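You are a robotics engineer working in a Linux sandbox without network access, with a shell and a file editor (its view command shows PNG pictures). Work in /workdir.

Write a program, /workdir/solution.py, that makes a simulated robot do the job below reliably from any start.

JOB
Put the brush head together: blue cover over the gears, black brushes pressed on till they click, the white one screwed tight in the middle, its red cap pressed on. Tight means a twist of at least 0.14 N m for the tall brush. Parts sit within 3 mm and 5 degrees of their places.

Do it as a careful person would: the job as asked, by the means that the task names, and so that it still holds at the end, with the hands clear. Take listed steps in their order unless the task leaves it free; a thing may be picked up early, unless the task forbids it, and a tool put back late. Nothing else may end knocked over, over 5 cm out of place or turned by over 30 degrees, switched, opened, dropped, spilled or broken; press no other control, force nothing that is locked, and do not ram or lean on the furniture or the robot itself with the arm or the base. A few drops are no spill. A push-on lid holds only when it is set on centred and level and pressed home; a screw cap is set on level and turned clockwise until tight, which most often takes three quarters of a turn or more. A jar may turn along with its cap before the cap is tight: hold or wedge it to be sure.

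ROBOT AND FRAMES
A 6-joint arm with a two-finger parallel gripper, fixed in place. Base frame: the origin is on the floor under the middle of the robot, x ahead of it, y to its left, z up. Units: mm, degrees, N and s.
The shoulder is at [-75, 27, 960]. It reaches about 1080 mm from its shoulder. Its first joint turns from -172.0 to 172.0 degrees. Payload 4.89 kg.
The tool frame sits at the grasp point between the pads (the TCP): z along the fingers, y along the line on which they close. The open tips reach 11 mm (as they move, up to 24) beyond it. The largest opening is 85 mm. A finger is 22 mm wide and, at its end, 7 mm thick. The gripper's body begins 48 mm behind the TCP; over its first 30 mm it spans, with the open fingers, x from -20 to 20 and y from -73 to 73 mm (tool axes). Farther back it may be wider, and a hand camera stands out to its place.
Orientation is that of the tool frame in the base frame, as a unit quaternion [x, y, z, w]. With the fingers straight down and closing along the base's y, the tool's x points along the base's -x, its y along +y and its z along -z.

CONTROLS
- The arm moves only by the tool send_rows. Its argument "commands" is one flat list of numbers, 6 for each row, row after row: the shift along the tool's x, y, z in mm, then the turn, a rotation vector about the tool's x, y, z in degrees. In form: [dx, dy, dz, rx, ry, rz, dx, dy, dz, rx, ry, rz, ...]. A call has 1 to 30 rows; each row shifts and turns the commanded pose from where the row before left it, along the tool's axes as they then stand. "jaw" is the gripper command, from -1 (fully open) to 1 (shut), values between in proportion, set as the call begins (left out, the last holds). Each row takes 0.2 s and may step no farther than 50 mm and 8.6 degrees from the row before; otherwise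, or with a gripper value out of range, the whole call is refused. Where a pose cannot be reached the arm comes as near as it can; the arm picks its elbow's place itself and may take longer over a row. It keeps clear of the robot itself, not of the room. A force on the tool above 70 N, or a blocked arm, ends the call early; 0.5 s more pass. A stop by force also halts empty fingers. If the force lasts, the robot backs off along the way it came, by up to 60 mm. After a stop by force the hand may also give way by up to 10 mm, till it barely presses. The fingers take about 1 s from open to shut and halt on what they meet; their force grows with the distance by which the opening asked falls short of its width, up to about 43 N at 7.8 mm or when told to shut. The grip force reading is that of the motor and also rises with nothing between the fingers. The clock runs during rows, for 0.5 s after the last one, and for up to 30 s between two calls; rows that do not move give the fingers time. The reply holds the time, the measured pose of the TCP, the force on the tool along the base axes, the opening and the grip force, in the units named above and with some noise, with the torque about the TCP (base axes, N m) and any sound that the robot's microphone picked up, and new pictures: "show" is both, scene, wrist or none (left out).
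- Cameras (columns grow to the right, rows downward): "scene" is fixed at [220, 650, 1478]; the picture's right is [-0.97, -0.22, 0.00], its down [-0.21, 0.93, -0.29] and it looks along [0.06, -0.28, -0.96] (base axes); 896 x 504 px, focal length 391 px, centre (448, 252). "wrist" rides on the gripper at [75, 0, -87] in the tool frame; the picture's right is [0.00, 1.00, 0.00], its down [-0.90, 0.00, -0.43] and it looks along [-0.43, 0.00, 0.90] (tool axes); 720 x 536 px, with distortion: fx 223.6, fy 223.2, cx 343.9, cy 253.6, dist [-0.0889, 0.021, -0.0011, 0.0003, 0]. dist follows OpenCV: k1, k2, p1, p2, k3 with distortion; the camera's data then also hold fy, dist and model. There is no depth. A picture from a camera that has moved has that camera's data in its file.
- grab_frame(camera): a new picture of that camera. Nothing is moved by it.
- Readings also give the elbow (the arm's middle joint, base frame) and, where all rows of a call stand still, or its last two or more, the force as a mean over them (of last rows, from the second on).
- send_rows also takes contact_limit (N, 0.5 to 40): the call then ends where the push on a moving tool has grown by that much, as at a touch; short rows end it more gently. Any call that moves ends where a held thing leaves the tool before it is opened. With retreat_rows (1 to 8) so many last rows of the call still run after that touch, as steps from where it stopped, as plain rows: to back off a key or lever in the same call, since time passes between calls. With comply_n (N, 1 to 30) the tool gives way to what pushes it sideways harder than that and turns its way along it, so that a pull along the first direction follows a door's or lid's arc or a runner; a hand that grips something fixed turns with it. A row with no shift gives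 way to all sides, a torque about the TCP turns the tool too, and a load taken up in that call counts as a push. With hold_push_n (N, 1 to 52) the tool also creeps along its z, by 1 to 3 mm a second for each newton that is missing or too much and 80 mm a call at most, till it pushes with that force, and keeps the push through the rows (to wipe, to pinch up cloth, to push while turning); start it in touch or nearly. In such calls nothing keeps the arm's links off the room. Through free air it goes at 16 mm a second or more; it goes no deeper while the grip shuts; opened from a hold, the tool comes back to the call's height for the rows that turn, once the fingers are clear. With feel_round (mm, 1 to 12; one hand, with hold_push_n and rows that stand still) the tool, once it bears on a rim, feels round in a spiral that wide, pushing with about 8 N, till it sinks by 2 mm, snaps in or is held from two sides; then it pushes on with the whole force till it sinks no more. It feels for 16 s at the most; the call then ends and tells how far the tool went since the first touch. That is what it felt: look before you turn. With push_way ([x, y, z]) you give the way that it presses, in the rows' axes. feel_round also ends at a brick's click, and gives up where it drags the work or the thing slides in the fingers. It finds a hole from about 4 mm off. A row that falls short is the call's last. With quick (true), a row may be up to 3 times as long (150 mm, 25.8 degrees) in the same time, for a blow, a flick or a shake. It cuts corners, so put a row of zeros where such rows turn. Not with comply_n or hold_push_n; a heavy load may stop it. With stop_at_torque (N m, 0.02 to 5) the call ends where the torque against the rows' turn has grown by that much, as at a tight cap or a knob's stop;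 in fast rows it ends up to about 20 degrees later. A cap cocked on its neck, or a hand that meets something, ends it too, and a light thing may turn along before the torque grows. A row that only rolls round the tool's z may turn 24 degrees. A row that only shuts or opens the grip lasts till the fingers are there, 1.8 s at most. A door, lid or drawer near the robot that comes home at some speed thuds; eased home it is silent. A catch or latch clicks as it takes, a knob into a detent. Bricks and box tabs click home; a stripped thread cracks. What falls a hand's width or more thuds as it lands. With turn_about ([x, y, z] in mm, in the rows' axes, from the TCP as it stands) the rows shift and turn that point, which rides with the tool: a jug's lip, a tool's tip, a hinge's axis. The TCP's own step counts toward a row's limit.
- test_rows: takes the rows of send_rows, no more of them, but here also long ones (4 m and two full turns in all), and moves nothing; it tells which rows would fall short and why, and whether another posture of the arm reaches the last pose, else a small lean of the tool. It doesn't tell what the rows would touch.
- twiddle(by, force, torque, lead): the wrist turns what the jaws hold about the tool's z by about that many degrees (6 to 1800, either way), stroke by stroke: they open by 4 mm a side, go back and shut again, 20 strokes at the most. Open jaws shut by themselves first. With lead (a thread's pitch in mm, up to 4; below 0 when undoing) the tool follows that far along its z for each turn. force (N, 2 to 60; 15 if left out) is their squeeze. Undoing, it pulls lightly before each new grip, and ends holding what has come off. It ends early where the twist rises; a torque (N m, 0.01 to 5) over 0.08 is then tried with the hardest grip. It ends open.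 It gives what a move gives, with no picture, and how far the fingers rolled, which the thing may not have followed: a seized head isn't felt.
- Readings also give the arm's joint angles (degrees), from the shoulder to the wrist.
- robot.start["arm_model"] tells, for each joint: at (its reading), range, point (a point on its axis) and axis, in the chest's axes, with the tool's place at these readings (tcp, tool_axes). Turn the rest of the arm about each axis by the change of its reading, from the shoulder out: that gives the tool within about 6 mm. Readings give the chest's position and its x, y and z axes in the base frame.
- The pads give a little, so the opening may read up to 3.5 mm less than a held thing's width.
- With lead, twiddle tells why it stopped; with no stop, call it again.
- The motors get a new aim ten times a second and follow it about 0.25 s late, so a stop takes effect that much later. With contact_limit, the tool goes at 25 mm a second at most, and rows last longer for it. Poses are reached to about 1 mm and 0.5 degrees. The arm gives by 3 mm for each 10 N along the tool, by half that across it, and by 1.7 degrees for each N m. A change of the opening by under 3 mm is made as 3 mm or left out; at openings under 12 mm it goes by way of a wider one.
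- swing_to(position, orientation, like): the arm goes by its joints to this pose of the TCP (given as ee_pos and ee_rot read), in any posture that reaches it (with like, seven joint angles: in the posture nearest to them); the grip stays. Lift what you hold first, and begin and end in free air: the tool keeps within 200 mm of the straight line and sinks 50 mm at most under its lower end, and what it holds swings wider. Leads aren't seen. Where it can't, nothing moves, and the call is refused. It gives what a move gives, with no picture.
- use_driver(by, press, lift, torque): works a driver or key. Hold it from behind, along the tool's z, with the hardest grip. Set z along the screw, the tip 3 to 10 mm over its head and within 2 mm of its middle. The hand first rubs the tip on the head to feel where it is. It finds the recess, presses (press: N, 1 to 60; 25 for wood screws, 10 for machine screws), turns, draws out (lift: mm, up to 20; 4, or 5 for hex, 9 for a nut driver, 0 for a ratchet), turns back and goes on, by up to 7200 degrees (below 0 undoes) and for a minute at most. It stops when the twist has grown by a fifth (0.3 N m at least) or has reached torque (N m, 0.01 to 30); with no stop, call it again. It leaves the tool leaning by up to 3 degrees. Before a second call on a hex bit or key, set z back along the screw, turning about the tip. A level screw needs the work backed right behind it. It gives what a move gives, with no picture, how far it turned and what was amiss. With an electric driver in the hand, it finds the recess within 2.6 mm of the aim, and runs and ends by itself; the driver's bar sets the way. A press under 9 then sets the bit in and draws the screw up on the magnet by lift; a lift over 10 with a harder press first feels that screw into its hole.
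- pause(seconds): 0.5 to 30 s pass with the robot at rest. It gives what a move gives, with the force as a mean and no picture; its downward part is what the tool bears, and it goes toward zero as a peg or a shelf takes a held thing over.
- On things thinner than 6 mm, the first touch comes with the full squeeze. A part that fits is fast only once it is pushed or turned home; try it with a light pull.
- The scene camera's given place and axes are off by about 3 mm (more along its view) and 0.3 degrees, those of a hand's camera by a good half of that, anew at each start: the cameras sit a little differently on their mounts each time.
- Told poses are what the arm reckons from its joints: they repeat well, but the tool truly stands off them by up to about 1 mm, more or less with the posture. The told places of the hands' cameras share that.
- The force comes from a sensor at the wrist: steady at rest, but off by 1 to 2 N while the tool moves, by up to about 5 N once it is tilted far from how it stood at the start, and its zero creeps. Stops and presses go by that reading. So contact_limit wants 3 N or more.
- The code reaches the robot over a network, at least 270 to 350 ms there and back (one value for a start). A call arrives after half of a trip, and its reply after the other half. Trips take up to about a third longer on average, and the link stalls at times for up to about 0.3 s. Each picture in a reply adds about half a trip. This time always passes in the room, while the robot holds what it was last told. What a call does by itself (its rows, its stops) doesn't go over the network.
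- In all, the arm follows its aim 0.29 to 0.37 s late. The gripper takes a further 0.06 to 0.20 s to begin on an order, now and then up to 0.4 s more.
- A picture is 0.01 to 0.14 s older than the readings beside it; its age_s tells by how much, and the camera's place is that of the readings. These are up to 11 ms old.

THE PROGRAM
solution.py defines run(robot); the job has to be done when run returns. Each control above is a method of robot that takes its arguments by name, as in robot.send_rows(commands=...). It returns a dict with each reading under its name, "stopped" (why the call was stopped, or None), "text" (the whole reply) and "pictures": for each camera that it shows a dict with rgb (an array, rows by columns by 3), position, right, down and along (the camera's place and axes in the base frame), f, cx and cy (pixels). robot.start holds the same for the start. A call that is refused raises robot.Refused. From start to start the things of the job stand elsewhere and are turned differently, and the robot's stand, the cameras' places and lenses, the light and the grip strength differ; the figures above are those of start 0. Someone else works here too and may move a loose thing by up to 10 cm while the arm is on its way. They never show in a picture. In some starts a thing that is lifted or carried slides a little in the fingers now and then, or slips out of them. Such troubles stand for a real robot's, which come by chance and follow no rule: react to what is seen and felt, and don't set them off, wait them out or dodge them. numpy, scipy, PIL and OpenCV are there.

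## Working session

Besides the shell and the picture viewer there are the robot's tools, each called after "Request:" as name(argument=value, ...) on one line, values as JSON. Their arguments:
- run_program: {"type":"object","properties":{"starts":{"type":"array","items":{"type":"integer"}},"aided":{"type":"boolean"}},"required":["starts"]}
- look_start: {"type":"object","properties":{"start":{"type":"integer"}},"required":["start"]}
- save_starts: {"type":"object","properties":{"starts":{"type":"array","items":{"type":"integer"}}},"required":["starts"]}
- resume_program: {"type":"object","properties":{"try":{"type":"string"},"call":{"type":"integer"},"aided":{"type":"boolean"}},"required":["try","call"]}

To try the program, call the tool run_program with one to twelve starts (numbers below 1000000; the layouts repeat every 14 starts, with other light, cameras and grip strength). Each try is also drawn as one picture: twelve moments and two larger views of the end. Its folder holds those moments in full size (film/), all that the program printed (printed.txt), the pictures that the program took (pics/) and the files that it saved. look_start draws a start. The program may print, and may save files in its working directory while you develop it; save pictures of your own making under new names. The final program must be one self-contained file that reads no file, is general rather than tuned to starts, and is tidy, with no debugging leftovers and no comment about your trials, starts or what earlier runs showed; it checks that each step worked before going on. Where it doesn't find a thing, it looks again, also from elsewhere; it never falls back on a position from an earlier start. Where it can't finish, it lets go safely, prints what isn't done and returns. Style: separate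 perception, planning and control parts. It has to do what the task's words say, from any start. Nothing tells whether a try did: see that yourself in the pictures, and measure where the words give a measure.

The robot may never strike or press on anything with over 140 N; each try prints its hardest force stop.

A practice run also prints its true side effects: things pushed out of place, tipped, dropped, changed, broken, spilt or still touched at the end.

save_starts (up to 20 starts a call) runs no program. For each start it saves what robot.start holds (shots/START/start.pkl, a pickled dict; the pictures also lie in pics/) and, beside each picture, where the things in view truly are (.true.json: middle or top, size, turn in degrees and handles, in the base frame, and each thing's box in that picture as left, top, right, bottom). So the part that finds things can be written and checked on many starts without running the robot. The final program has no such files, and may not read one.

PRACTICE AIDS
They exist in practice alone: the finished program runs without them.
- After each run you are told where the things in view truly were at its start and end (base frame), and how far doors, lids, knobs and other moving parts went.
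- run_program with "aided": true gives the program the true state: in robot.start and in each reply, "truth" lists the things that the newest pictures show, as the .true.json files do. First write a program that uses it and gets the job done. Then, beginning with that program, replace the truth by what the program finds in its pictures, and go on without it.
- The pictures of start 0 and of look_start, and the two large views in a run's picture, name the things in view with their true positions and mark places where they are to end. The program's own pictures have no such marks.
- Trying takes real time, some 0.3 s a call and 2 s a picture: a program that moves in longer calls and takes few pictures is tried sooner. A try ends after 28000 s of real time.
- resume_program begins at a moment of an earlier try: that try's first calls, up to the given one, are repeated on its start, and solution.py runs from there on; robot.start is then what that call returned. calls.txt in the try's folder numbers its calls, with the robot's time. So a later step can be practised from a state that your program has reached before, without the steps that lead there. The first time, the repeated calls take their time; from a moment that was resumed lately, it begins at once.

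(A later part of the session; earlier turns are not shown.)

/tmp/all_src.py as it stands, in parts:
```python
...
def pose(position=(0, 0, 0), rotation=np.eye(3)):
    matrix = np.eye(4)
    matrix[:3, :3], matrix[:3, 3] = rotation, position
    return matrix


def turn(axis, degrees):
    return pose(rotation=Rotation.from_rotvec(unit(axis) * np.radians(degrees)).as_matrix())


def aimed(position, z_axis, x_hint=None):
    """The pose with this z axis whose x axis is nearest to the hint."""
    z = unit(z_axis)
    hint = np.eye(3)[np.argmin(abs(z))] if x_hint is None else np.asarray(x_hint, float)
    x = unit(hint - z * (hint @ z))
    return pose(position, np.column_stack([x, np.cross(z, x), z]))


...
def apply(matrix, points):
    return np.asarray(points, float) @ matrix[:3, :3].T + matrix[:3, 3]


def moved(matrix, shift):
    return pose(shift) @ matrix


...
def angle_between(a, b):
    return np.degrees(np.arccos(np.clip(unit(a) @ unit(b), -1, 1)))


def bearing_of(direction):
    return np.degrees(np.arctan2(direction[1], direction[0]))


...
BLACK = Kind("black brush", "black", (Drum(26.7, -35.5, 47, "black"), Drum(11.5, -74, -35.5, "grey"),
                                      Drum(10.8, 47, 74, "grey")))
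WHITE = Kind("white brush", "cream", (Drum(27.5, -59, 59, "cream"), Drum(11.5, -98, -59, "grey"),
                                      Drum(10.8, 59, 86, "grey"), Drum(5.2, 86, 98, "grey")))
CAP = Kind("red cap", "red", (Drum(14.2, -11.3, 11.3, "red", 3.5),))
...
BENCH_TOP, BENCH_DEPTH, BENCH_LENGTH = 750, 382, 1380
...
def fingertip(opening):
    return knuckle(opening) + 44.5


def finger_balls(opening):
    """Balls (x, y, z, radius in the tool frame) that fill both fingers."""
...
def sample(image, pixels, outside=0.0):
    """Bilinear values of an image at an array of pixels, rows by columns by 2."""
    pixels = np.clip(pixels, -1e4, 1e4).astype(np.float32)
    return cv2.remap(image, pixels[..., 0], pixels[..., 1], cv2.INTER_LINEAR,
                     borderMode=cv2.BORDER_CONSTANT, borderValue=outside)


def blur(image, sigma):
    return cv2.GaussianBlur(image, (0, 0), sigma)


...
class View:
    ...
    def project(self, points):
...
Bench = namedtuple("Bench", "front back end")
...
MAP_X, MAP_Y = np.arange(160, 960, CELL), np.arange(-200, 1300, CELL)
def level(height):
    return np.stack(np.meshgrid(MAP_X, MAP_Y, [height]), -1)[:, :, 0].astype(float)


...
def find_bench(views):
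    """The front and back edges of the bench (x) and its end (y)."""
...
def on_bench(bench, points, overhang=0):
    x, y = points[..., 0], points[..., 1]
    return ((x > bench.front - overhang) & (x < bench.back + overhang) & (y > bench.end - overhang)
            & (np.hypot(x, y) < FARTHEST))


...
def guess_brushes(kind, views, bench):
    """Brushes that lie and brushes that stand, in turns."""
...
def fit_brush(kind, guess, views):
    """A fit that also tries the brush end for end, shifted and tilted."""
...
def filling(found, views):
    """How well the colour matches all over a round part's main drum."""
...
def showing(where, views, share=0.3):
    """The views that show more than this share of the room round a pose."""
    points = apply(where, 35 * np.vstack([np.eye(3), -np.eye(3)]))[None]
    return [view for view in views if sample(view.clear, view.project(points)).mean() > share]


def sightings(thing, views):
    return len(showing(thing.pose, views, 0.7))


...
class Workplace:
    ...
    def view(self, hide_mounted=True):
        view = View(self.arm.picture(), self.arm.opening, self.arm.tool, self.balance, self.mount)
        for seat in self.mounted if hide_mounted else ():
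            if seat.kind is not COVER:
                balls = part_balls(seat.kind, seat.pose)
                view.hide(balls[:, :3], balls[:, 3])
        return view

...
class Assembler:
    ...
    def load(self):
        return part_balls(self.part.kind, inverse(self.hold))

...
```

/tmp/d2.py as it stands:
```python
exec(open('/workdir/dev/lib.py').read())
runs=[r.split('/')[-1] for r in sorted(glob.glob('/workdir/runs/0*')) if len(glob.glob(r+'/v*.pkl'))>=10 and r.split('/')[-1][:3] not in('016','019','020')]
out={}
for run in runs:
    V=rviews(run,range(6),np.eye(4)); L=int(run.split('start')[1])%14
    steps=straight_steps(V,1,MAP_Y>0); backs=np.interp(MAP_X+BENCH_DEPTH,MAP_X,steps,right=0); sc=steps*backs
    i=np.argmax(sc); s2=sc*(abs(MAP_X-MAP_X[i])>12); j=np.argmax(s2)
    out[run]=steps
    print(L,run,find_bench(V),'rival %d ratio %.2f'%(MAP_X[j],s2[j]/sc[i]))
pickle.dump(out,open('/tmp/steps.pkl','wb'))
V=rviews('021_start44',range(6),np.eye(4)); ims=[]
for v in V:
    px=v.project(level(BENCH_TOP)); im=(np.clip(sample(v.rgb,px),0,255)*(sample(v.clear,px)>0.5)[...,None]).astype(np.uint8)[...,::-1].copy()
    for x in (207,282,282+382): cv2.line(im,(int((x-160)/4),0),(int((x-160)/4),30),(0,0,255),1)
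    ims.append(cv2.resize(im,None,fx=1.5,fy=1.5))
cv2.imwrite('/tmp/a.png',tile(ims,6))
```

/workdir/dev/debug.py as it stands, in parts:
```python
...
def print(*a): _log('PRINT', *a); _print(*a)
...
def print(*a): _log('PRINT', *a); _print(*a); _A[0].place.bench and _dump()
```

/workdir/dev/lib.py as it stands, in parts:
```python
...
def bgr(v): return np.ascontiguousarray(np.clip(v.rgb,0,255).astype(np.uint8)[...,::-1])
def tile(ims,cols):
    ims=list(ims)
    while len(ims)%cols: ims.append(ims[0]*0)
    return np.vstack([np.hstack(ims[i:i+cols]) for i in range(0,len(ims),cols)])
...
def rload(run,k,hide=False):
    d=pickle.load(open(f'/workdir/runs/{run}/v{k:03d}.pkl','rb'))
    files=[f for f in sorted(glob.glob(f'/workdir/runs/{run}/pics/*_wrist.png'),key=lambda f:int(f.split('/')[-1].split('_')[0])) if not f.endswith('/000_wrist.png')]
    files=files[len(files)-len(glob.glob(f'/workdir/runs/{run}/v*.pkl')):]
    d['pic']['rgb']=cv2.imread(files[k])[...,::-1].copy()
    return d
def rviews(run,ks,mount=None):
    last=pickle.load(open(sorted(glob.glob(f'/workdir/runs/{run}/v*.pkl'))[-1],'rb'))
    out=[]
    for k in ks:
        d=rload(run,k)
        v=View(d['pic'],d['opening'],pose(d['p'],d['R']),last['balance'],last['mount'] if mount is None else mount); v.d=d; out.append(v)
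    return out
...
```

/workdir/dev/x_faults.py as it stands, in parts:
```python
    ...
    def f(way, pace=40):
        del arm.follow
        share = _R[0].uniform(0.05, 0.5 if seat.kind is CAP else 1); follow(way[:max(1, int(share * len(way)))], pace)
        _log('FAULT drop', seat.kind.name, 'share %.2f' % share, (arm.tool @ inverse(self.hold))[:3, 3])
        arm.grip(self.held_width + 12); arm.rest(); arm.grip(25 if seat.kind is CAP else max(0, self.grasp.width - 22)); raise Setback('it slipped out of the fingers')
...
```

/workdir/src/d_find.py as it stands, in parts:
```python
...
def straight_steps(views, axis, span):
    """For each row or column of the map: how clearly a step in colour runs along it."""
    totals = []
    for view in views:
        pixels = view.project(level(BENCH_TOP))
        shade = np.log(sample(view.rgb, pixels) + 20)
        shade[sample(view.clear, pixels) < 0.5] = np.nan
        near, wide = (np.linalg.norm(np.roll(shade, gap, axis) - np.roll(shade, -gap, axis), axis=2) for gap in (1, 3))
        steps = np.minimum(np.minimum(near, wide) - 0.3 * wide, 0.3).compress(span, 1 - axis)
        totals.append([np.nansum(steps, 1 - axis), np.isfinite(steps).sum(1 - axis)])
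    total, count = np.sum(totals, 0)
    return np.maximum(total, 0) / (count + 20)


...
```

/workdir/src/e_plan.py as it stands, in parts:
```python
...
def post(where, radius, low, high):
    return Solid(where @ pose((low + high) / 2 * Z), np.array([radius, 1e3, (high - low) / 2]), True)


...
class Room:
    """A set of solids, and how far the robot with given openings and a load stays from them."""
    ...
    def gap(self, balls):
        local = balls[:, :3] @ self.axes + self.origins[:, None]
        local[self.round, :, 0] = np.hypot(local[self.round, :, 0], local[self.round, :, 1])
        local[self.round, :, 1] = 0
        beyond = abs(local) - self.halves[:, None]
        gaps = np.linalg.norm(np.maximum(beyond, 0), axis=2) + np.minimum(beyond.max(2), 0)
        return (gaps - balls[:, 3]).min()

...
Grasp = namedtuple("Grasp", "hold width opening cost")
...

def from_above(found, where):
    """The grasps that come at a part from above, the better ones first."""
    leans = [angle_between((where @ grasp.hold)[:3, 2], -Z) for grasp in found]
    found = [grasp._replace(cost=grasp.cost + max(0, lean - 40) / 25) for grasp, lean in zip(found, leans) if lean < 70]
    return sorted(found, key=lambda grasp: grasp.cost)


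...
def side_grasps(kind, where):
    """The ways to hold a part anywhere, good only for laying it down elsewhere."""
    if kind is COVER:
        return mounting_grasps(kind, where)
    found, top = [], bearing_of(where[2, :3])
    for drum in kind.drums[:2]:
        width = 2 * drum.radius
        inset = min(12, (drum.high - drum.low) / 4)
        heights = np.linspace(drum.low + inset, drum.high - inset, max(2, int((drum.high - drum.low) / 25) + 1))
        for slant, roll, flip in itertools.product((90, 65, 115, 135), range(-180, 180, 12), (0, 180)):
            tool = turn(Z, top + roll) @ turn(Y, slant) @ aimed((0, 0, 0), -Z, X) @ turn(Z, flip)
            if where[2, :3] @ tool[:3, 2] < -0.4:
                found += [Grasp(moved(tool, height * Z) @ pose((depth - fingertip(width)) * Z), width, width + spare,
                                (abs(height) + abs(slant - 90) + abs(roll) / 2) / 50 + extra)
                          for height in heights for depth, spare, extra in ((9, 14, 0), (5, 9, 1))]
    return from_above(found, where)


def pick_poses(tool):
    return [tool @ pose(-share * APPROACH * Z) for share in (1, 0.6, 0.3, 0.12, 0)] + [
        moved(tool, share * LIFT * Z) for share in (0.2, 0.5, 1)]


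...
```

View /tmp/a.png

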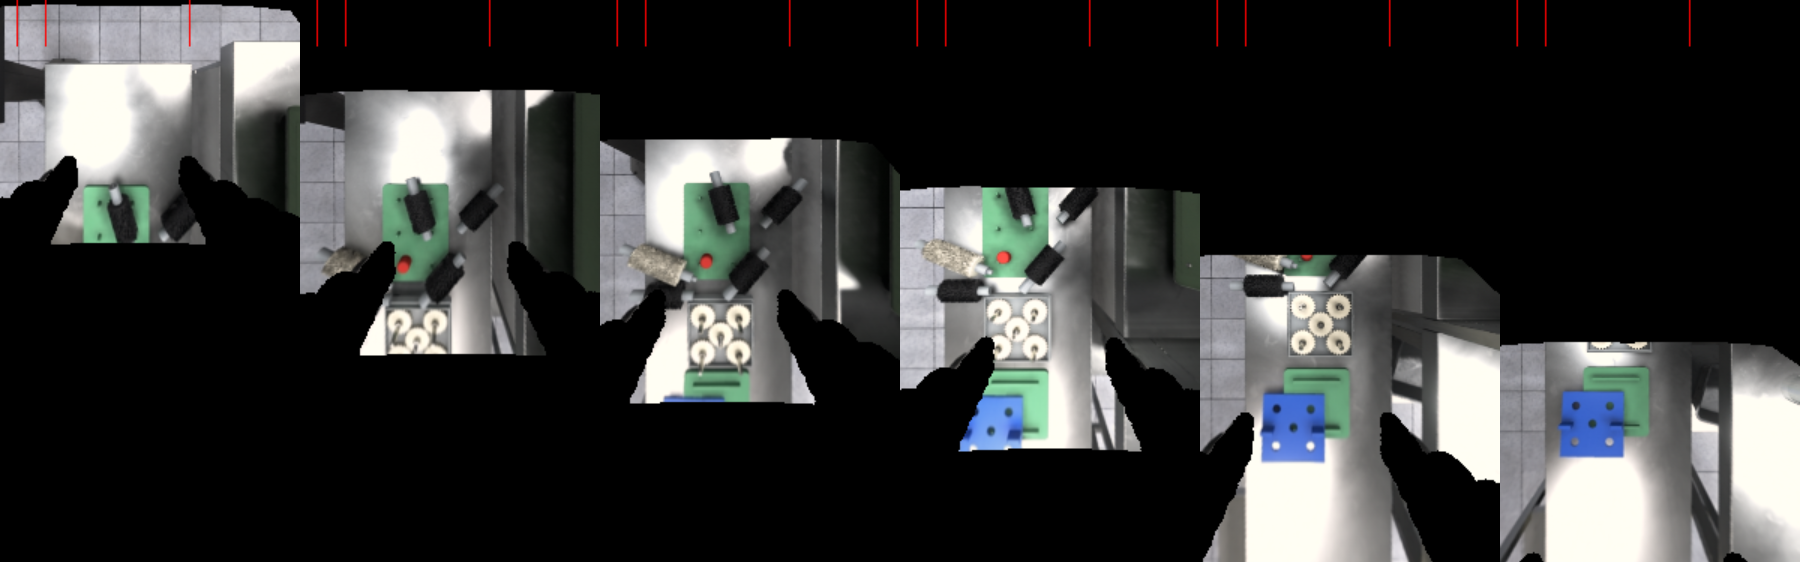

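```bash
cd /workdir && cat > dev/sub.py <<'EOF'
def sub(p,old,new):
    p='/workdir/src/'+p; s=open(p).read(); assert s.count(old)==1,(p,old,s.count(old)); open(p,'w').write(s.replace(old,new))
def between(p,a,b,new):
    p='/workdir/src/'+p; s=open(p).read(); i=s.index(a); j=s.index(b,i); open(p,'w').write(s[:i]+new+s[j:])
EOF
python - <<'EOF'
exec(open('/workdir/dev/sub.py').read())
sub('d_find.py','''        shade[sample(view.clear, pixels) < 0.5] = np.nan
''','''        shade[sample(view.clear * (view.match["green"] < 0.5), pixels) < 0.5] = np.nan
        shade[:3] = shade[-3:] = shade[:, :3] = shade[:, -3:] = np.nan
''')
sub('d_find.py','''    """For each row or column of the map: how clearly a step in colour runs along it."""''','''    """For each row or column of the map: how clearly a step in colour, other than a board's, runs along it."""''')
between('e_plan.py','    found, top = [], bearing_of(where[2, :3])\n','def pick_poses','''    found, top = [], bearing_of(where[2, :3])
    for drum in kind.drums[:2]:
        width, inset = 2 * drum.radius, min(12, (drum.high - drum.low) / 4)
        rest = [post(pose(), other.radius, other.low, other.high) for other in kind.drums if other is not drum]
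        heights = np.linspace(drum.low + inset, drum.high - inset, int((drum.high - drum.low) / 25) + 2)
        for height, slant, (depth, spare, extra) in itertools.product(heights, (90, 65, 115, 135), ((9, 14, 0), (5, 9, 1))):
            tool = moved(turn(Y, slant) @ aimed((0, 0, 0), -Z, X) @ pose((depth - fingertip(width)) * Z), height * Z)
            fingers = finger_balls(width)
            if rest and Room(rest, width).gap(np.column_stack([apply(tool, fingers[:, :3]), fingers[:, 3]])) < 3:
                continue
            found += [Grasp(turn(Z, top + roll) @ tool @ turn(Z, flip), width, width + spare,
                            (abs(height) + abs(slant - 90) + abs(roll) / 2) / 50 + extra)
                      for roll, flip in itertools.product(range(-180, 180, 12), (0, 180))]
    return from_above(found, where, 66)


''')
sub('e_plan.py','def from_above(found, where):','def from_above(found, where, most=70):')
sub('e_plan.py','if lean < 70]','if lean < most]')
EOF
python /tmp/d2.py | sort -n | awk '{print $1,$3,$5,$7,$9}' | tr '\n' ';'; cat > /tmp/d3.py <<'EOF'
exec(open('/workdir/dev/lib.py').read())
for K in (BLACK,WHITE,CAP):
    print(K.name,sorted({(g.width,round(angle_between(g.hold[:3,2],-Z)),round(apply(g.hold,[0,0,fingertip(g.width)-7])[2])) for g in side_grasps(K,aimed((0,0,0),X))}))
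EOF
echo; python /tmp/d3.py; awk '/pressed/{n++} n>=4' runs/021_start35/log.txt | grep -v "nudge" | cut -c1-170 | head -20
```

```text
0 Bench(front=284.0, end=20.0) 348 0.13;1 Bench(front=332.0, end=-76.0) 468 0.12;1 Bench(front=332.0, end=-76.0) 468 0.10;2 Bench(front=284.0, end=-28.0) 404 0.05;2 Bench(front=284.0, end=-28.0) 508 0.04;2 Bench(front=280.0, end=-32.0) 408 0.80;3 Bench(front=288.0, end=-28.0) 348 0.05;4 Bench(front=384.0, end=-72.0) 508 0.07;4 Bench(front=388.0, end=-76.0) 508 0.08;5 Bench(front=284.0, end=-80.0) 368 0.05;5 Bench(front=284.0, end=-80.0) 372 0.06;6 Bench(front=284.0, end=-32.0) 484 0.10;6 Bench(front=284.0, end=-32.0) 480 0.04;7 Bench(front=284.0, end=-76.0) 348 0.06;7 Bench(front=284.0, end=-76.0) 348 0.09;8 Bench(front=432.0, end=-76.0) 548 0.24;8 Bench(front=436.0, end=-80.0) 548 0.10;9 Bench(front=280.0, end=-24.0) 356 0.05;9 Bench(front=284.0, end=-28.0) 368 0.08;10 Bench(front=384.0, end=-24.0) 336 0.09;10 Bench(front=384.0, end=-28.0) 504 0.07;11 Bench(front=384.0, end=-76.0) 484 0.05;11 Bench(front=384.0, end=-76.0) 508 0.06;12 Bench(front=384.0, end=-24.0) 536 0.07;12 Bench(front=384.0, end=-32.0) 544 0.06;13 Bench(front=384.0, end=24.0) 468 0.06;13 Bench(front=384.0, end=24.0) 512 0.07;
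black brush [(23.0, 65, -65), (23.0, 65, -64), (23.0, 90, -64), (23.0, 90, -55), (23.0, 115, -65), (23.0, 115, -64), (23.0, 115, -56), (23.0, 115, -54), (23.0, 135, -66), (23.0, 135, -63), (23.0, 135, -56), (23.0, 135, -53), (53.4, 65, -24), (53.4, 65, -23), (53.4, 65, -10), (53.4, 65, -8), (53.4, 65, 5), (53.4, 65, 7), (53.4, 65, 20), (53.4, 65, 21), (53.4, 65, 34), (53.4, 65, 36), (53.4, 90, -24), (53.4, 90, -23), (53.4, 90, -9), (53.4, 90, 6), (53.4, 90, 20), (53.4, 90, 35), (53.4, 115, -24), (53.4, 115, -23), (53.4, 115, -10), (53.4, 115, -8), (53.4, 115, 5), (53.4, 115, 7), (53.4, 115, 20), (53.4, 115, 21), (53.4, 115, 34), (53.4, 115, 36), (53.4, 135, -25), (53.4, 135, -22), (53.4, 135, -10), (53.4, 135, -7), (53.4, 135, 4), (53.4, 135, 7), (53.4, 135, 19), (53.4, 135, 22), (53.4, 135, 34), (53.4, 135, 36)]
white brush [(23.0, 65, -89), (23.0, 65, -87), (23.0, 90, -88), (23.0, 90, -78), (23.0, 115, -89), (23.0, 115, -87), (23.0, 115, -79), (23.0, 115, -78), (23.0, 135, -90), (23.0, 135, -87), (23.0, 135, -80), (23.0, 135, -77), (55.0, 65, -48), (55.0, 65, -46), (55.0, 65, -29), (55.0, 65, -27), (55.0, 65, -10), (55.0, 65, -9), (55.0, 65, 9), (55.0, 65, 10), (55.0, 65, 27), (55.0, 65, 29), (55.0, 65, 46), (55.0, 65, 48), (55.0, 90, -47), (55.0, 90, -28), (55.0, 90, -9), (55.0, 90, 9), (55.0, 90, 28), (55.0, 90, 47), (55.0, 115, -48), (55.0, 115, -46), (55.0, 115, -29), (55.0, 115, -27), (55.0, 115, -10), (55.0, 115, -9), (55.0, 115, 9), (55.0, 115, 10), (55.0, 115, 27), (55.0, 115, 29), (55.0, 115, 46), (55.0, 115, 48), (55.0, 135, -48), (55.0, 135, -46), (55.0, 135, -30), (55.0, 135, -27), (55.0, 135, -11), (55.0, 135, -8), (55.0, 135, 8), (55.0, 135, 11), (55.0, 135, 27), (55.0, 135, 30), (55.0, 135, 46), (55.0, 135, 48)]
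red cap [(28.4, 65, -6), (28.4, 65, -5), (28.4, 65, 5), (28.4, 65, 6), (28.4, 90, -6), (28.4, 90, 6), (28.4, 115, -6), (28.4, 115, -5), (28.4, 115, 5), (28.4, 115, 6), (28.4, 135, -7), (28.4, 135, -4), (28.4, 135, 4), (28.4, 135, 7)]
[ 773 #326 p71] pressed True
[ 799 #340 p77] note 6 1 red c [557.9 199.2 761.5] ax[ -3   6 100] s0.80
[ 823 #353 p83] note 6 1 red c [557.6 198.9 761.9] ax[  6   3 100] s0.76
[ 849 #366 p89] note 6 1 red c [557.9 199.4 760.4] ax[ -8   4 100] s0.76
[ 849 #366 p89] PRINT white brush: none is in sight and within reach; giving up
[ 853 #367 p89]   feel False left [ 0.   0.3 -0.3] F [-1.1  1.4  0.3]
[ 859 #369 p89] PRINT Not done: white brush is not mounted; red cap is not mounted
```

```bash
cd /workdir && cat > /tmp/d4.py <<'EOF'
exec(open('/workdir/dev/lib.py').read())
S=pickle.load(open('/tmp/steps.pkl','rb'))
for run,st in S.items():
    s=st.copy(); pk=[]
    for k in range(4):
        i=s.argmax(); pk.append('%d:%.0f'%(MAP_X[i],1000*s[i])); s[max(0,i-3):i+4]=0
    backs=np.interp(MAP_X+BENCH_DEPTH,MAP_X,st,right=0); sc=st*(backs+0.02)*(MAP_X+BENCH_DEPTH<MAP_X[-1]); i=sc.argmax(); r=(sc*(abs(MAP_X-MAP_X[i])>12)).max()/sc[i]
    print(run[-2:],' '.join(pk),'back %.0f'%(1000*backs[i]),'->',MAP_X[i],'%.2f'%r)
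V=rviews('021_start35',range(72,78)); b=Bench(284,666,-76)
T=[t for v in V for t in v.d['truth'] if t['name']=='tall brush']; print(T[0])
for g in guess_brushes(WHITE,V,b):
    sv=showing(g,V); f=fit_brush(WHITE,g,sv); print(g[:3,3],np.round(g[:3,2],1),'->',f.pose[:3,3],np.round(f.pose[:3,2],2),'%.2f fill %.2f'%(f.support,filling(f,V)),sightings(f,V))
W=rviews('021_start35',[2,3,73,74,75,76]); cv2.imwrite('/tmp/a.png',tile([bgr(v)[:390,60:620] for v in W]+[cv2.cvtColor((255*v.match['cream'][:390,60:620]).astype(np.uint8),cv2.COLOR_GRAY2BGR) for v in W[3:]],3))
EOF
python /tmp/d4.py
```

```text
t2 284:206 668:190 748:130 728:80 back 169 -> 284 0.06
14 280:172 668:169 752:102 728:94 back 129 -> 284 0.13
15 332:227 716:172 804:112 860:66 back 114 -> 332 0.14
17 284:209 668:181 728:89 792:63 back 130 -> 284 0.06
18 384:233 768:169 864:151 928:71 back 140 -> 384 0.09
19 668:199 280:193 748:114 728:80 back 171 -> 284 0.06
20 280:215 668:186 748:92 728:87 back 70 -> 280 0.12
21 284:212 668:194 728:81 748:80 back 163 -> 284 0.07
16 284:202 668:179 748:101 728:83 back 164 -> 284 0.05
22 432:251 820:136 928:89 912:69 back 61 -> 432 0.23
23 276:195 660:165 720:75 740:66 back 162 -> 280 0.07
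24 384:203 772:167 872:112 900:62 back 55 -> 384 0.10
25 384:234 768:160 864:126 924:74 back 137 -> 384 0.06
26 384:232 764:159 864:111 916:72 back 151 -> 384 0.08
27 384:233 768:174 864:141 928:65 back 150 -> 384 0.07
29 332:221 716:198 804:138 788:74 back 121 -> 332 0.12
32 384:230 768:166 864:130 924:80 back 131 -> 388 0.09
36 436:250 820:176 928:101 912:70 back 154 -> 436 0.11
37 668:194 280:184 748:112 728:92 back 152 -> 284 0.09
39 384:239 768:174 864:92 924:86 back 139 -> 384 0.08
40 384:226 768:182 868:109 924:86 back 121 -> 384 0.07
33 284:201 672:198 732:85 752:80 back 91 -> 284 0.08
34 280:205 664:192 740:68 912:52 back 180 -> 284 0.06
35 280:211 668:188 748:100 732:74 back 172 -> 284 0.10
38 380:189 764:168 864:114 928:67 back 160 -> 384 0.08
41 384:232 768:175 864:111 928:75 back 138 -> 384 0.08
44 668:193 276:182 752:105 732:72 back 11 -> 280 0.44
{'name': 'tall brush', 'centre': [613.0, 472.0, 778.0], 'size': [56.0, 56.0, 196.0], 'yaw': 55.0, 'tilt': 90, 'foot_top_z': [739.0, 817.0]}
[616. 472. 780.] [-0.9  0.5  0. ] -> [612.6 472.1 776.8] [-0.8  0.6  0. ] 0.48 fill 0.39 3
[ 260. 1124.  856.] [0. 0. 1.] -> [ 265.  1119.9  859.4] [-0.1  0.1  1. ] 0.27 fill 0.20 1
[ 372. 1136.  856.] [0. 0. 1.] -> [ 383.  1125.3  848. ] [-0.1  0.2  1. ] 0.03 fill 0.28 1
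[ 280. 1084.  856.] [0. 0. 1.] -> [ 283.6 1080.7  855.8] [ 0.1 -0.2  1. ] 0.25 fill 0.10 1
```

View /tmp/a.png

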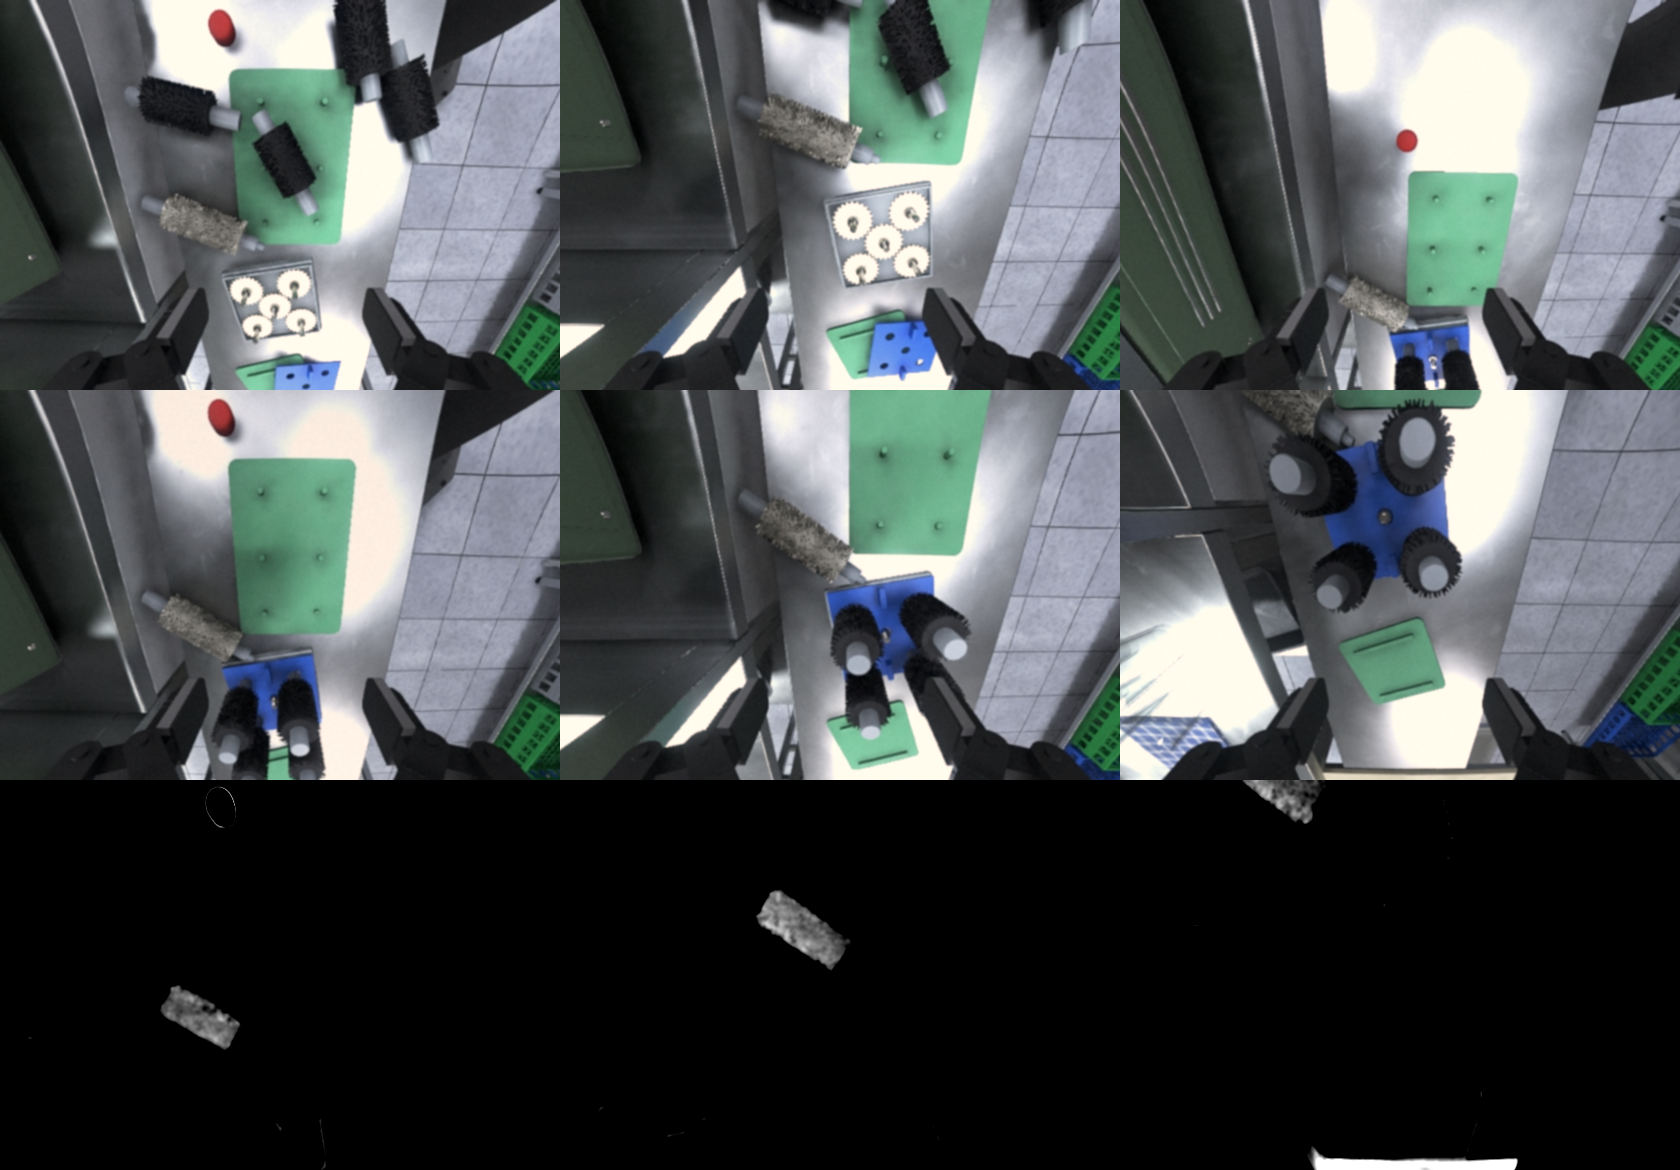

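```bash
cd /workdir && cat > /tmp/d5.py <<'EOF'
exec(open('/workdir/dev/lib.py').read())
runs=[r.split('/')[-1] for r in sorted(glob.glob('/workdir/runs/0*')) if len(glob.glob(r+'/v*.pkl'))>=10 and r.split('/')[-1][:3] not in('016','019','020')]
def warm(v):
    r,g,b=v.rgb.transpose(2,0,1); l=v.rgb.mean(2); return blur((r-b)/(l+8),1.3),l
for run in runs:
    V=rviews(run,range(6)); W=[];S=[];Fl=[];G=[]; bn=find_bench(V)
    T=[t for v in V for t in v.d['truth'] or [] if t['name']=='tall brush']; D=[t for v in V for t in v.d['truth'] or [] if t['name']=='brush drive']
    if not T: continue
    for v in V:
        w,l=warm(v); px=v.project(np.array(T[0]['centre'])+np.random.default_rng(0).uniform(-11,11,(1,200,3)))
        if sample(v.clear,px).min()>0.5: W.append(np.median(sample(w,px)))
        P=level(750); m=on_bench(bn,P,-10)&(P[...,1]<1100); px=v.project(P); ok=m&(sample(v.clear,px)>.5)&(sample(l,px)<200)&(sample(l,px)>45)&(sample(v.match['grey'],px)>.85)&(sample(v.match['green'],px)<.01)
        S.append(np.percentile(sample(w,px)[ok],[50,95]) if ok.sum()>100 else [np.nan]*2)
    S=np.array(S)
    print(run[-2:],'bal',np.round(V[0].d['balance'] if V[0].d['balance'] is not None else rload(run,9)['balance'],2).tolist(),'brush',(np.array(W)*100).round().astype(int),'steel50',(S[:,0]*100).round(),'95',(S[:,1]*100).round())
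EOF
python /tmp/d5.py
```

```text
t2 bal [0.949999988079071, 1.0, 1.0499999523162842] brush [15 14] steel50 [ 0. -0.  1.  1.  0.  0.] 95 [4. 4. 4. 4. 4. 4.]
14 bal [1.0299999713897705, 0.9900000095367432, 0.9900000095367432] brush [13 13 14] steel50 [1. 0. 1. 0. 2. 1.] 95 [3. 4. 4. 4. 4. 4.]
15 bal [0.9800000190734863, 1.0099999904632568, 1.0099999904632568] brush [13 13] steel50 [ 1.  1.  0.  1. -1. -1.] 95 [4. 4. 4. 4. 4. 4.]
17 bal [0.9599999785423279, 1.0099999904632568, 1.0299999713897705] brush [14 14 13] steel50 [1. 1. 1. 1. 1. 1.] 95 [3. 3. 3. 3. 3. 3.]
18 bal [0.9700000286102295, 1.0, 1.0299999713897705] brush [14 13 13] steel50 [1. 1. 1. 1. 0. 1.] 95 [3. 3. 3. 3. 3. 3.]
19 bal [0.9599999785423279, 1.0099999904632568, 1.0299999713897705] brush [13 13 13 13] steel50 [ 0. -0. -0. -0.  0.  0.] 95 [2. 2. 2. 2. 3. 3.]
20 bal [1.0199999809265137, 1.0199999809265137, 0.9599999785423279] brush [15 13 10] steel50 [1. 1. 1. 1. 1. 1.] 95 [2. 2. 3. 3. 2. 2.]
21 bal [0.9800000190734863, 1.0, 1.0199999809265137] brush [12 12 13] steel50 [-0.  0.  1.  1.  1.  2.] 95 [3. 4. 3. 3. 3. 3.]
16 bal [0.9800000190734863, 1.0099999904632568, 1.0099999904632568] brush [14 12] steel50 [1. 1. 0. 1. 0. 0.] 95 [3. 3. 4. 3. 3. 3.]
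22 bal [0.9200000166893005, 1.0099999904632568, 1.0700000524520874] brush [13 12 13] steel50 [-0. -0. -1. -0. -0.  0.] 95 [4. 4. 4. 2. 3. 3.]
23 bal [0.9399999976158142, 1.0199999809265137, 1.0399999618530273] brush [13 13 13] steel50 [0. 1. 1. 1. 0. 1.] 95 [3. 4. 4. 4. 4. 4.]
24 bal [0.9700000286102295, 1.0, 1.0299999713897705] brush [14 14] steel50 [1. 1. 0. 0. 0. 0.] 95 [2. 4. 4. 3. 3. 2.]
25 bal [0.9399999976158142, 1.0299999713897705, 1.0299999713897705] brush [14 14 13] steel50 [ 1.  0. -0. -0. -0.  0.] 95 [4. 4. 3. 3. 3. 3.]
26 bal [1.0099999904632568, 0.9900000095367432, 1.0] brush [14 13 14] steel50 [1. 1. 0. 0. 1. 1.] 95 [3. 3. 4. 3. 3. 3.]
27 bal [0.9399999976158142, 0.9900000095367432, 1.059999942779541] brush [15 14] steel50 [1. 1. 1. 1. 1. 1.] 95 [4. 4. 4. 3. 4. 2.]
29 bal [0.9300000071525574, 0.9900000095367432, 1.0800000429153442] brush [12 12] steel50 [-1. -0. -1. -0. -1. -0.] 95 [3. 3. 3. 2. 2. 2.]
32 bal [1.0, 0.9900000095367432, 1.0] brush [13 12 13] steel50 [ 1.  0.  0.  0.  0. -0.] 95 [3. 4. 3. 3. 3. 3.]
36 bal [0.9599999785423279, 1.0, 1.0399999618530273] brush [14 14 15] steel50 [1. 1. 1. 1. 1. 2.] 95 [3. 4. 4. 4. 3. 4.]
37 bal [1.0099999904632568, 1.0199999809265137, 0.9700000286102295] brush [14 13 14] steel50 [ 0.  1. -1. -1. -1. -1.] 95 [2. 2. 2. 2. 2. 2.]
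39 bal [0.9700000286102295, 1.0, 1.0399999618530273] brush [13 13] steel50 [ 0. -0. -1. -0. -0.  0.] 95 [3. 3. 3. 2. 3. 3.]
40 bal [1.0099999904632568, 1.0099999904632568, 0.9800000190734863] brush [13 13 14] steel50 [1. 1. 0. 0. 1. 1.] 95 [3. 3. 2. 2. 2. 2.]
33 bal [0.9900000095367432, 1.0199999809265137, 0.9900000095367432] brush [14 14 14 14] steel50 [0. 0. 0. 1. 0. 0.] 95 [1. 4. 4. 4. 3. 4.]
34 bal [0.949999988079071, 1.0099999904632568, 1.0399999618530273] brush [14 14 12] steel50 [0. 0. 0. 0. 0. 0.] 95 [3. 2. 3. 2. 2. 1.]
35 bal [0.9300000071525574, 1.0099999904632568, 1.0700000524520874] brush [7 7 6] steel50 [-7. -7. -5. -6. -6. -5.] 95 [ 1.  2.  1. -2. -2. -1.]
38 bal [0.9399999976158142, 1.0, 1.0700000524520874] brush [15 15] steel50 [ 1.  1.  0. -0. -1. -0.] 95 [4. 4. 4. 4. 4. 3.]
41 bal [0.9800000190734863, 1.0099999904632568, 1.0] brush [15 12] steel50 [2. 1. 1. 0. 1. 1.] 95 [3. 3. 4. 3. 3. 2.]
44 bal [0.9599999785423279, 1.0, 1.0399999618530273] brush [14 14] steel50 [ 0. -0.  1.  1.  1.  1.] 95 [2. 4. 4. 4. 4. 4.]
```

```bash
cd /workdir && ls && wc -l src/* && cat build.sh && cat src/a_head.py src/b_view.py
```

```text
build.sh
dev
pics
runs
shots
show_truth.py
solution.py
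src
start0
  129 src/a_head.py
   95 src/b_view.py
  189 src/c_fit.py
  244 src/d_find.py
  417 src/e_plan.py
   95 src/f_arm.py
  496 src/g_job.py
 1665 total
#!/bin/bash
cd /workdir; cat src/[a-z]_*.py > solution.py
if [ "$1" != final ]; then
sed -i 's/^\( *\)\(rise = max(0, rise - THREAD_PITCH \* stroke.*\)$/\1\2; _log("  stroke twist %.2f"%twist, change[:3], squeeze)/' solution.py
cat dev/debug.py >> solution.py; [ -n "$1" ] && cat $1 >> solution.py; fi
python -c "import solution" ; rm -rf __pycache__
"""Assemble the brush head: gear cover, four black brushes, white brush, red cap.

Units are mm, degrees and N. A pose is a 4 x 4 matrix in the base frame. The z axis of a part
points up once the part is mounted.

The file has five parts: geometry, perception, planning, control and the job itself.
"""
import itertools
from collections import namedtuple
from functools import partial

import cv2
import numpy as np
from scipy.spatial.transform import Rotation

# ======================================================================================
# Geometry: poses, the parts and the robot
# ======================================================================================

X, Y, Z = np.eye(3)


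def unit(v):
    v = np.asarray(v, float)
    return v / np.maximum(np.linalg.norm(v, axis=-1, keepdims=True), 1e-9)


def pose(position=(0, 0, 0), rotation=np.eye(3)):
    matrix = np.eye(4)
    matrix[:3, :3], matrix[:3, 3] = rotation, position
    return matrix


def turn(axis, degrees):
    return pose(rotation=Rotation.from_rotvec(unit(axis) * np.radians(degrees)).as_matrix())


def aimed(position, z_axis, x_hint=None):
    """The pose with this z axis whose x axis is nearest to the hint."""
    z = unit(z_axis)
    hint = np.eye(3)[np.argmin(abs(z))] if x_hint is None else np.asarray(x_hint, float)
    x = unit(hint - z * (hint @ z))
    return pose(position, np.column_stack([x, np.cross(z, x), z]))


def inverse(matrix):
    return pose(-matrix[:3, 3] @ matrix[:3, :3], matrix[:3, :3].T)


def apply(matrix, points):
    return np.asarray(points, float) @ matrix[:3, :3].T + matrix[:3, 3]


def moved(matrix, shift):
    return pose(shift) @ matrix


def screw(step):
    """The pose for a shift and a rotation vector in degrees."""
    return pose(step[:3], Rotation.from_rotvec(np.radians(step[3:])).as_matrix())


def step_between(start, end):
    relative = inverse(start) @ end
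    return np.r_[relative[:3, 3], np.degrees(Rotation.from_matrix(relative[:3, :3]).as_rotvec())]


def angle_between(a, b):
    return np.degrees(np.arccos(np.clip(unit(a) @ unit(b), -1, 1)))


def bearing_of(direction):
    return np.degrees(np.arctan2(direction[1], direction[0]))


def distance(a, b):
    return np.linalg.norm(a[:3, 3] - b[:3, 3])


def ramp(value, zero, one):
    return np.clip((value - zero) / (one - zero), 0, 1)


# A round part is a stack of drums along its z axis, measured from its middle.
Drum = namedtuple("Drum", "radius low high colour rounding", defaults=[0])
Kind = namedtuple("Kind", "name colour drums")

BLACK = Kind("black brush", "black", (Drum(26.7, -35.5, 47, "black"), Drum(11.5, -74, -35.5, "grey"),
                                      Drum(10.8, 47, 74, "grey")))
WHITE = Kind("white brush", "cream", (Drum(27.5, -59, 59, "cream"), Drum(11.5, -98, -59, "grey"),
                                      Drum(10.8, 59, 86, "grey"), Drum(5.2, 86, 98, "grey")))
CAP = Kind("red cap", "red", (Drum(14.2, -11.3, 11.3, "red", 3.5),))
COVER = Kind("blue cover", "blue", ())      # origin: middle of the plate's top; fins along x
DRIVE = Kind("drive", "cream", ())          # origin: top of the middle gear

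BENCH_TOP, BENCH_DEPTH, BENCH_LENGTH = 750, 382, 1380
BOARD_HALF, BOARD_TOP, PEG_TOP = (125, 85), 758, 774
PEGS = [(x, y) for x in (-85, 0, 85) for y in (-43, 43)]
GEAR_TOP, GEAR_RADIUS = 782, 28.5
SPINDLES = 42.4 * np.array([[0, 0, 0], [1, 1, 0], [-1, 1, 0], [-1, -1, 0], [1, -1, 0]])
SPINDLE_TIPS = (810, 822, 822, 822, 822)
COVER_HALF, COVER_THICKNESS, HOLE_RADIUS = 78, 4, 10
FIN_MIDDLE, FIN_HALF = np.array([60, 0, 10]), np.array([15, 4, 10])
COVER_SEAT, BRUSH_SEAT, CAP_SEAT = 787, 790, 974

CAMERA_IN_TOOL = np.array([75, 0, -87])
FULL_OPENING = 85


def knuckle(opening):
    """The tool z of the fingers' last joint, which swings forward as they close."""
    return -77.5 + np.sqrt(57.5 ** 2 - (opening / 2 - 5.7) ** 2)


def fingertip(opening):
    return knuckle(opening) + 44.5


def finger_balls(opening):
    """Balls (x, y, z, radius in the tool frame) that fill both fingers."""
    y, z = opening / 2, knuckle(opening)
    balls = [(x, y + 3.7, z + along, 4) for x in (-7.3, 0, 7.3) for along in (40.8, 33, 25, 17, 10)]
    balls += [(x, y + out, z + along, 8) for x in (-5.5, 5.5)
              for out, along in ((9, 2), (12, 11), (20, 0), (25, -7))]
    for share in (0.25, 0.5, 0.75):
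        balls += [(x, 13 + share * (y - 5.5), -77.5 + share * (z + 77.5), 8) for x in (-12, 12)]
        balls.append((0, 58 + share * (y - 32.5), -80 + share * (z + 73), 13))
    balls = np.array(balls)
    return np.vstack([balls, balls * [1, -1, 1, 1]])


# ======================================================================================
# Perception
# ======================================================================================

def sample(image, pixels, outside=0.0):
    """Bilinear values of an image at an array of pixels, rows by columns by 2."""
    pixels = np.clip(pixels, -1e4, 1e4).astype(np.float32)
    return cv2.remap(image, pixels[..., 0], pixels[..., 1], cv2.INTER_LINEAR,
                     borderMode=cv2.BORDER_CONSTANT, borderValue=outside)


def blur(image, sigma):
    return cv2.GaussianBlur(image, (0, 0), sigma)


def grey_balance(pictures):
    """The colour that the steel of the bench has in these pictures, at unit brightness."""
    pixels = np.vstack([picture["rgb"][:260:2, 250:440:2].reshape(-1, 3) for picture in pictures])
    pixels = pixels.astype(np.float32)
    light = pixels.mean(1)
    plain = (np.ptp(pixels, axis=1) < 0.18 * light) & (light > 50) & (light < 190)
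    if plain.sum() < 100:
        return np.ones(3, np.float32)
    return np.median(pixels[plain] / light[plain, None], axis=0)


class View:
    """A picture of the hand camera: its lens, its place and maps of how well colours match."""

    def __init__(self, picture, opening, tool, balance, mount=np.eye(4)):
        self.focal = np.array([picture["f"], picture.get("fy", picture["f"])])
        self.centre = np.array([picture["cx"], picture["cy"]])
        self.lens = picture.get("dist", [0] * 5)
        self.told = aimed(picture["position"], picture["along"], picture["right"])
        self.camera = self.told @ mount
        self.tool = tool
        self.clear = np.zeros(picture["rgb"].shape[:2], np.float32)
        self.clear[3:380, 3:-3] = 1
        fingers = finger_balls(opening)
        self.hide(apply(tool, fingers[:, :3]), fingers[:, 3] + 2.5)
        self.rgb = blur(picture["rgb"].astype(np.float32), 0.7) / balance
        self._map_colours()

    def _map_colours(self):
        """match: how well a pixel has a colour, 0 to 1. tone: a map that drops at its border."""
        red, green, blue = self.rgb.transpose(2, 0, 1)
        light = self.rgb.mean(2)
        colourful = np.ptp(self.rgb, axis=2) / (light + 25)
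        glare = blur(ramp(light, 215, 230), 1.0)
        warm = blur((red - blue) / (light + 8) * (1 - glare), 1.3)
        plain = ramp(blur(abs(red - green) / (light + 8), 1.0), 0.13, 0.07)
        cream = ramp(warm, 0.03, 0.11) * plain * ramp(blur(light, 2.0), 20, 40)
        redness = (red - np.maximum(green, blue)) / (red + 15)
        self.match = {
            "dark": ramp(np.log(light + 1), np.log(110), np.log(22)) * ramp(colourful, 0.45, 0.25),
            "green": ramp((green - np.maximum(red, blue)) / (green + 20), 0.06, 0.16),
            "black": ramp(blur(light, 0.8), 75, 40) * ramp(colourful, 0.45, 0.25),
            "cream": cream,
            "gear": np.maximum(cream, 0.7 * glare),
            "red": ramp(redness, 0.12, 0.35),
            "blue": ramp((blue - np.maximum(red, green)) / (blue + 20), 0.12, 0.35),
            "grey": ramp(colourful, 0.4, 0.25) * (1 - 0.7 * cream),
        }
        self.tone = {"black": -light, "cream": 100 * cream, "gear": blur(light, 1.6),
                     "red": 150 * np.maximum(redness, 0), "blue": blue - (red + green) / 2,
                     "grey": self.rgb}

    @property
    def eye(self):
        return self.camera[:3, 3]

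    def project(self, points):
        local = (np.asarray(points, float) - self.eye) @ self.camera[:3, :3]
        x, y = np.moveaxis(local[..., :2] / np.maximum(local[..., 2:], 1), -1, 0)
        k1, k2, p1, p2, k3 = self.lens
        r = x * x + y * y
        gain = 1 + r * (k1 + r * (k2 + r * k3))
        bent = np.stack([x * gain + 2 * p1 * x * y + p2 * (r + 2 * x * x),
                         y * gain + p1 * (r + 2 * y * y) + 2 * p2 * x * y], -1)
        return bent * self.focal + self.centre

    def hide(self, centres, radii):
        """Leave out what these balls cover in the picture."""
        depths = (centres - self.eye) @ self.camera[:3, 2]
        for pixel, depth, radius in zip(self.project(centres), depths, radii):
            if depth > radius and abs(pixel).max() < 2000:
                cv2.circle(self.clear, tuple(int(v) for v in pixel.round()),
                           int(self.focal[0] * radius / depth + 1), 0, -1)

    def look_up(self, colour, points):
        """How well the colour matches at a grid of points; nan where they are not in sight."""
        pixels = self.project(points)
        return np.where(sample(self.clear, pixels) > 0.5, sample(self.match[colour], pixels), np.nan)
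```

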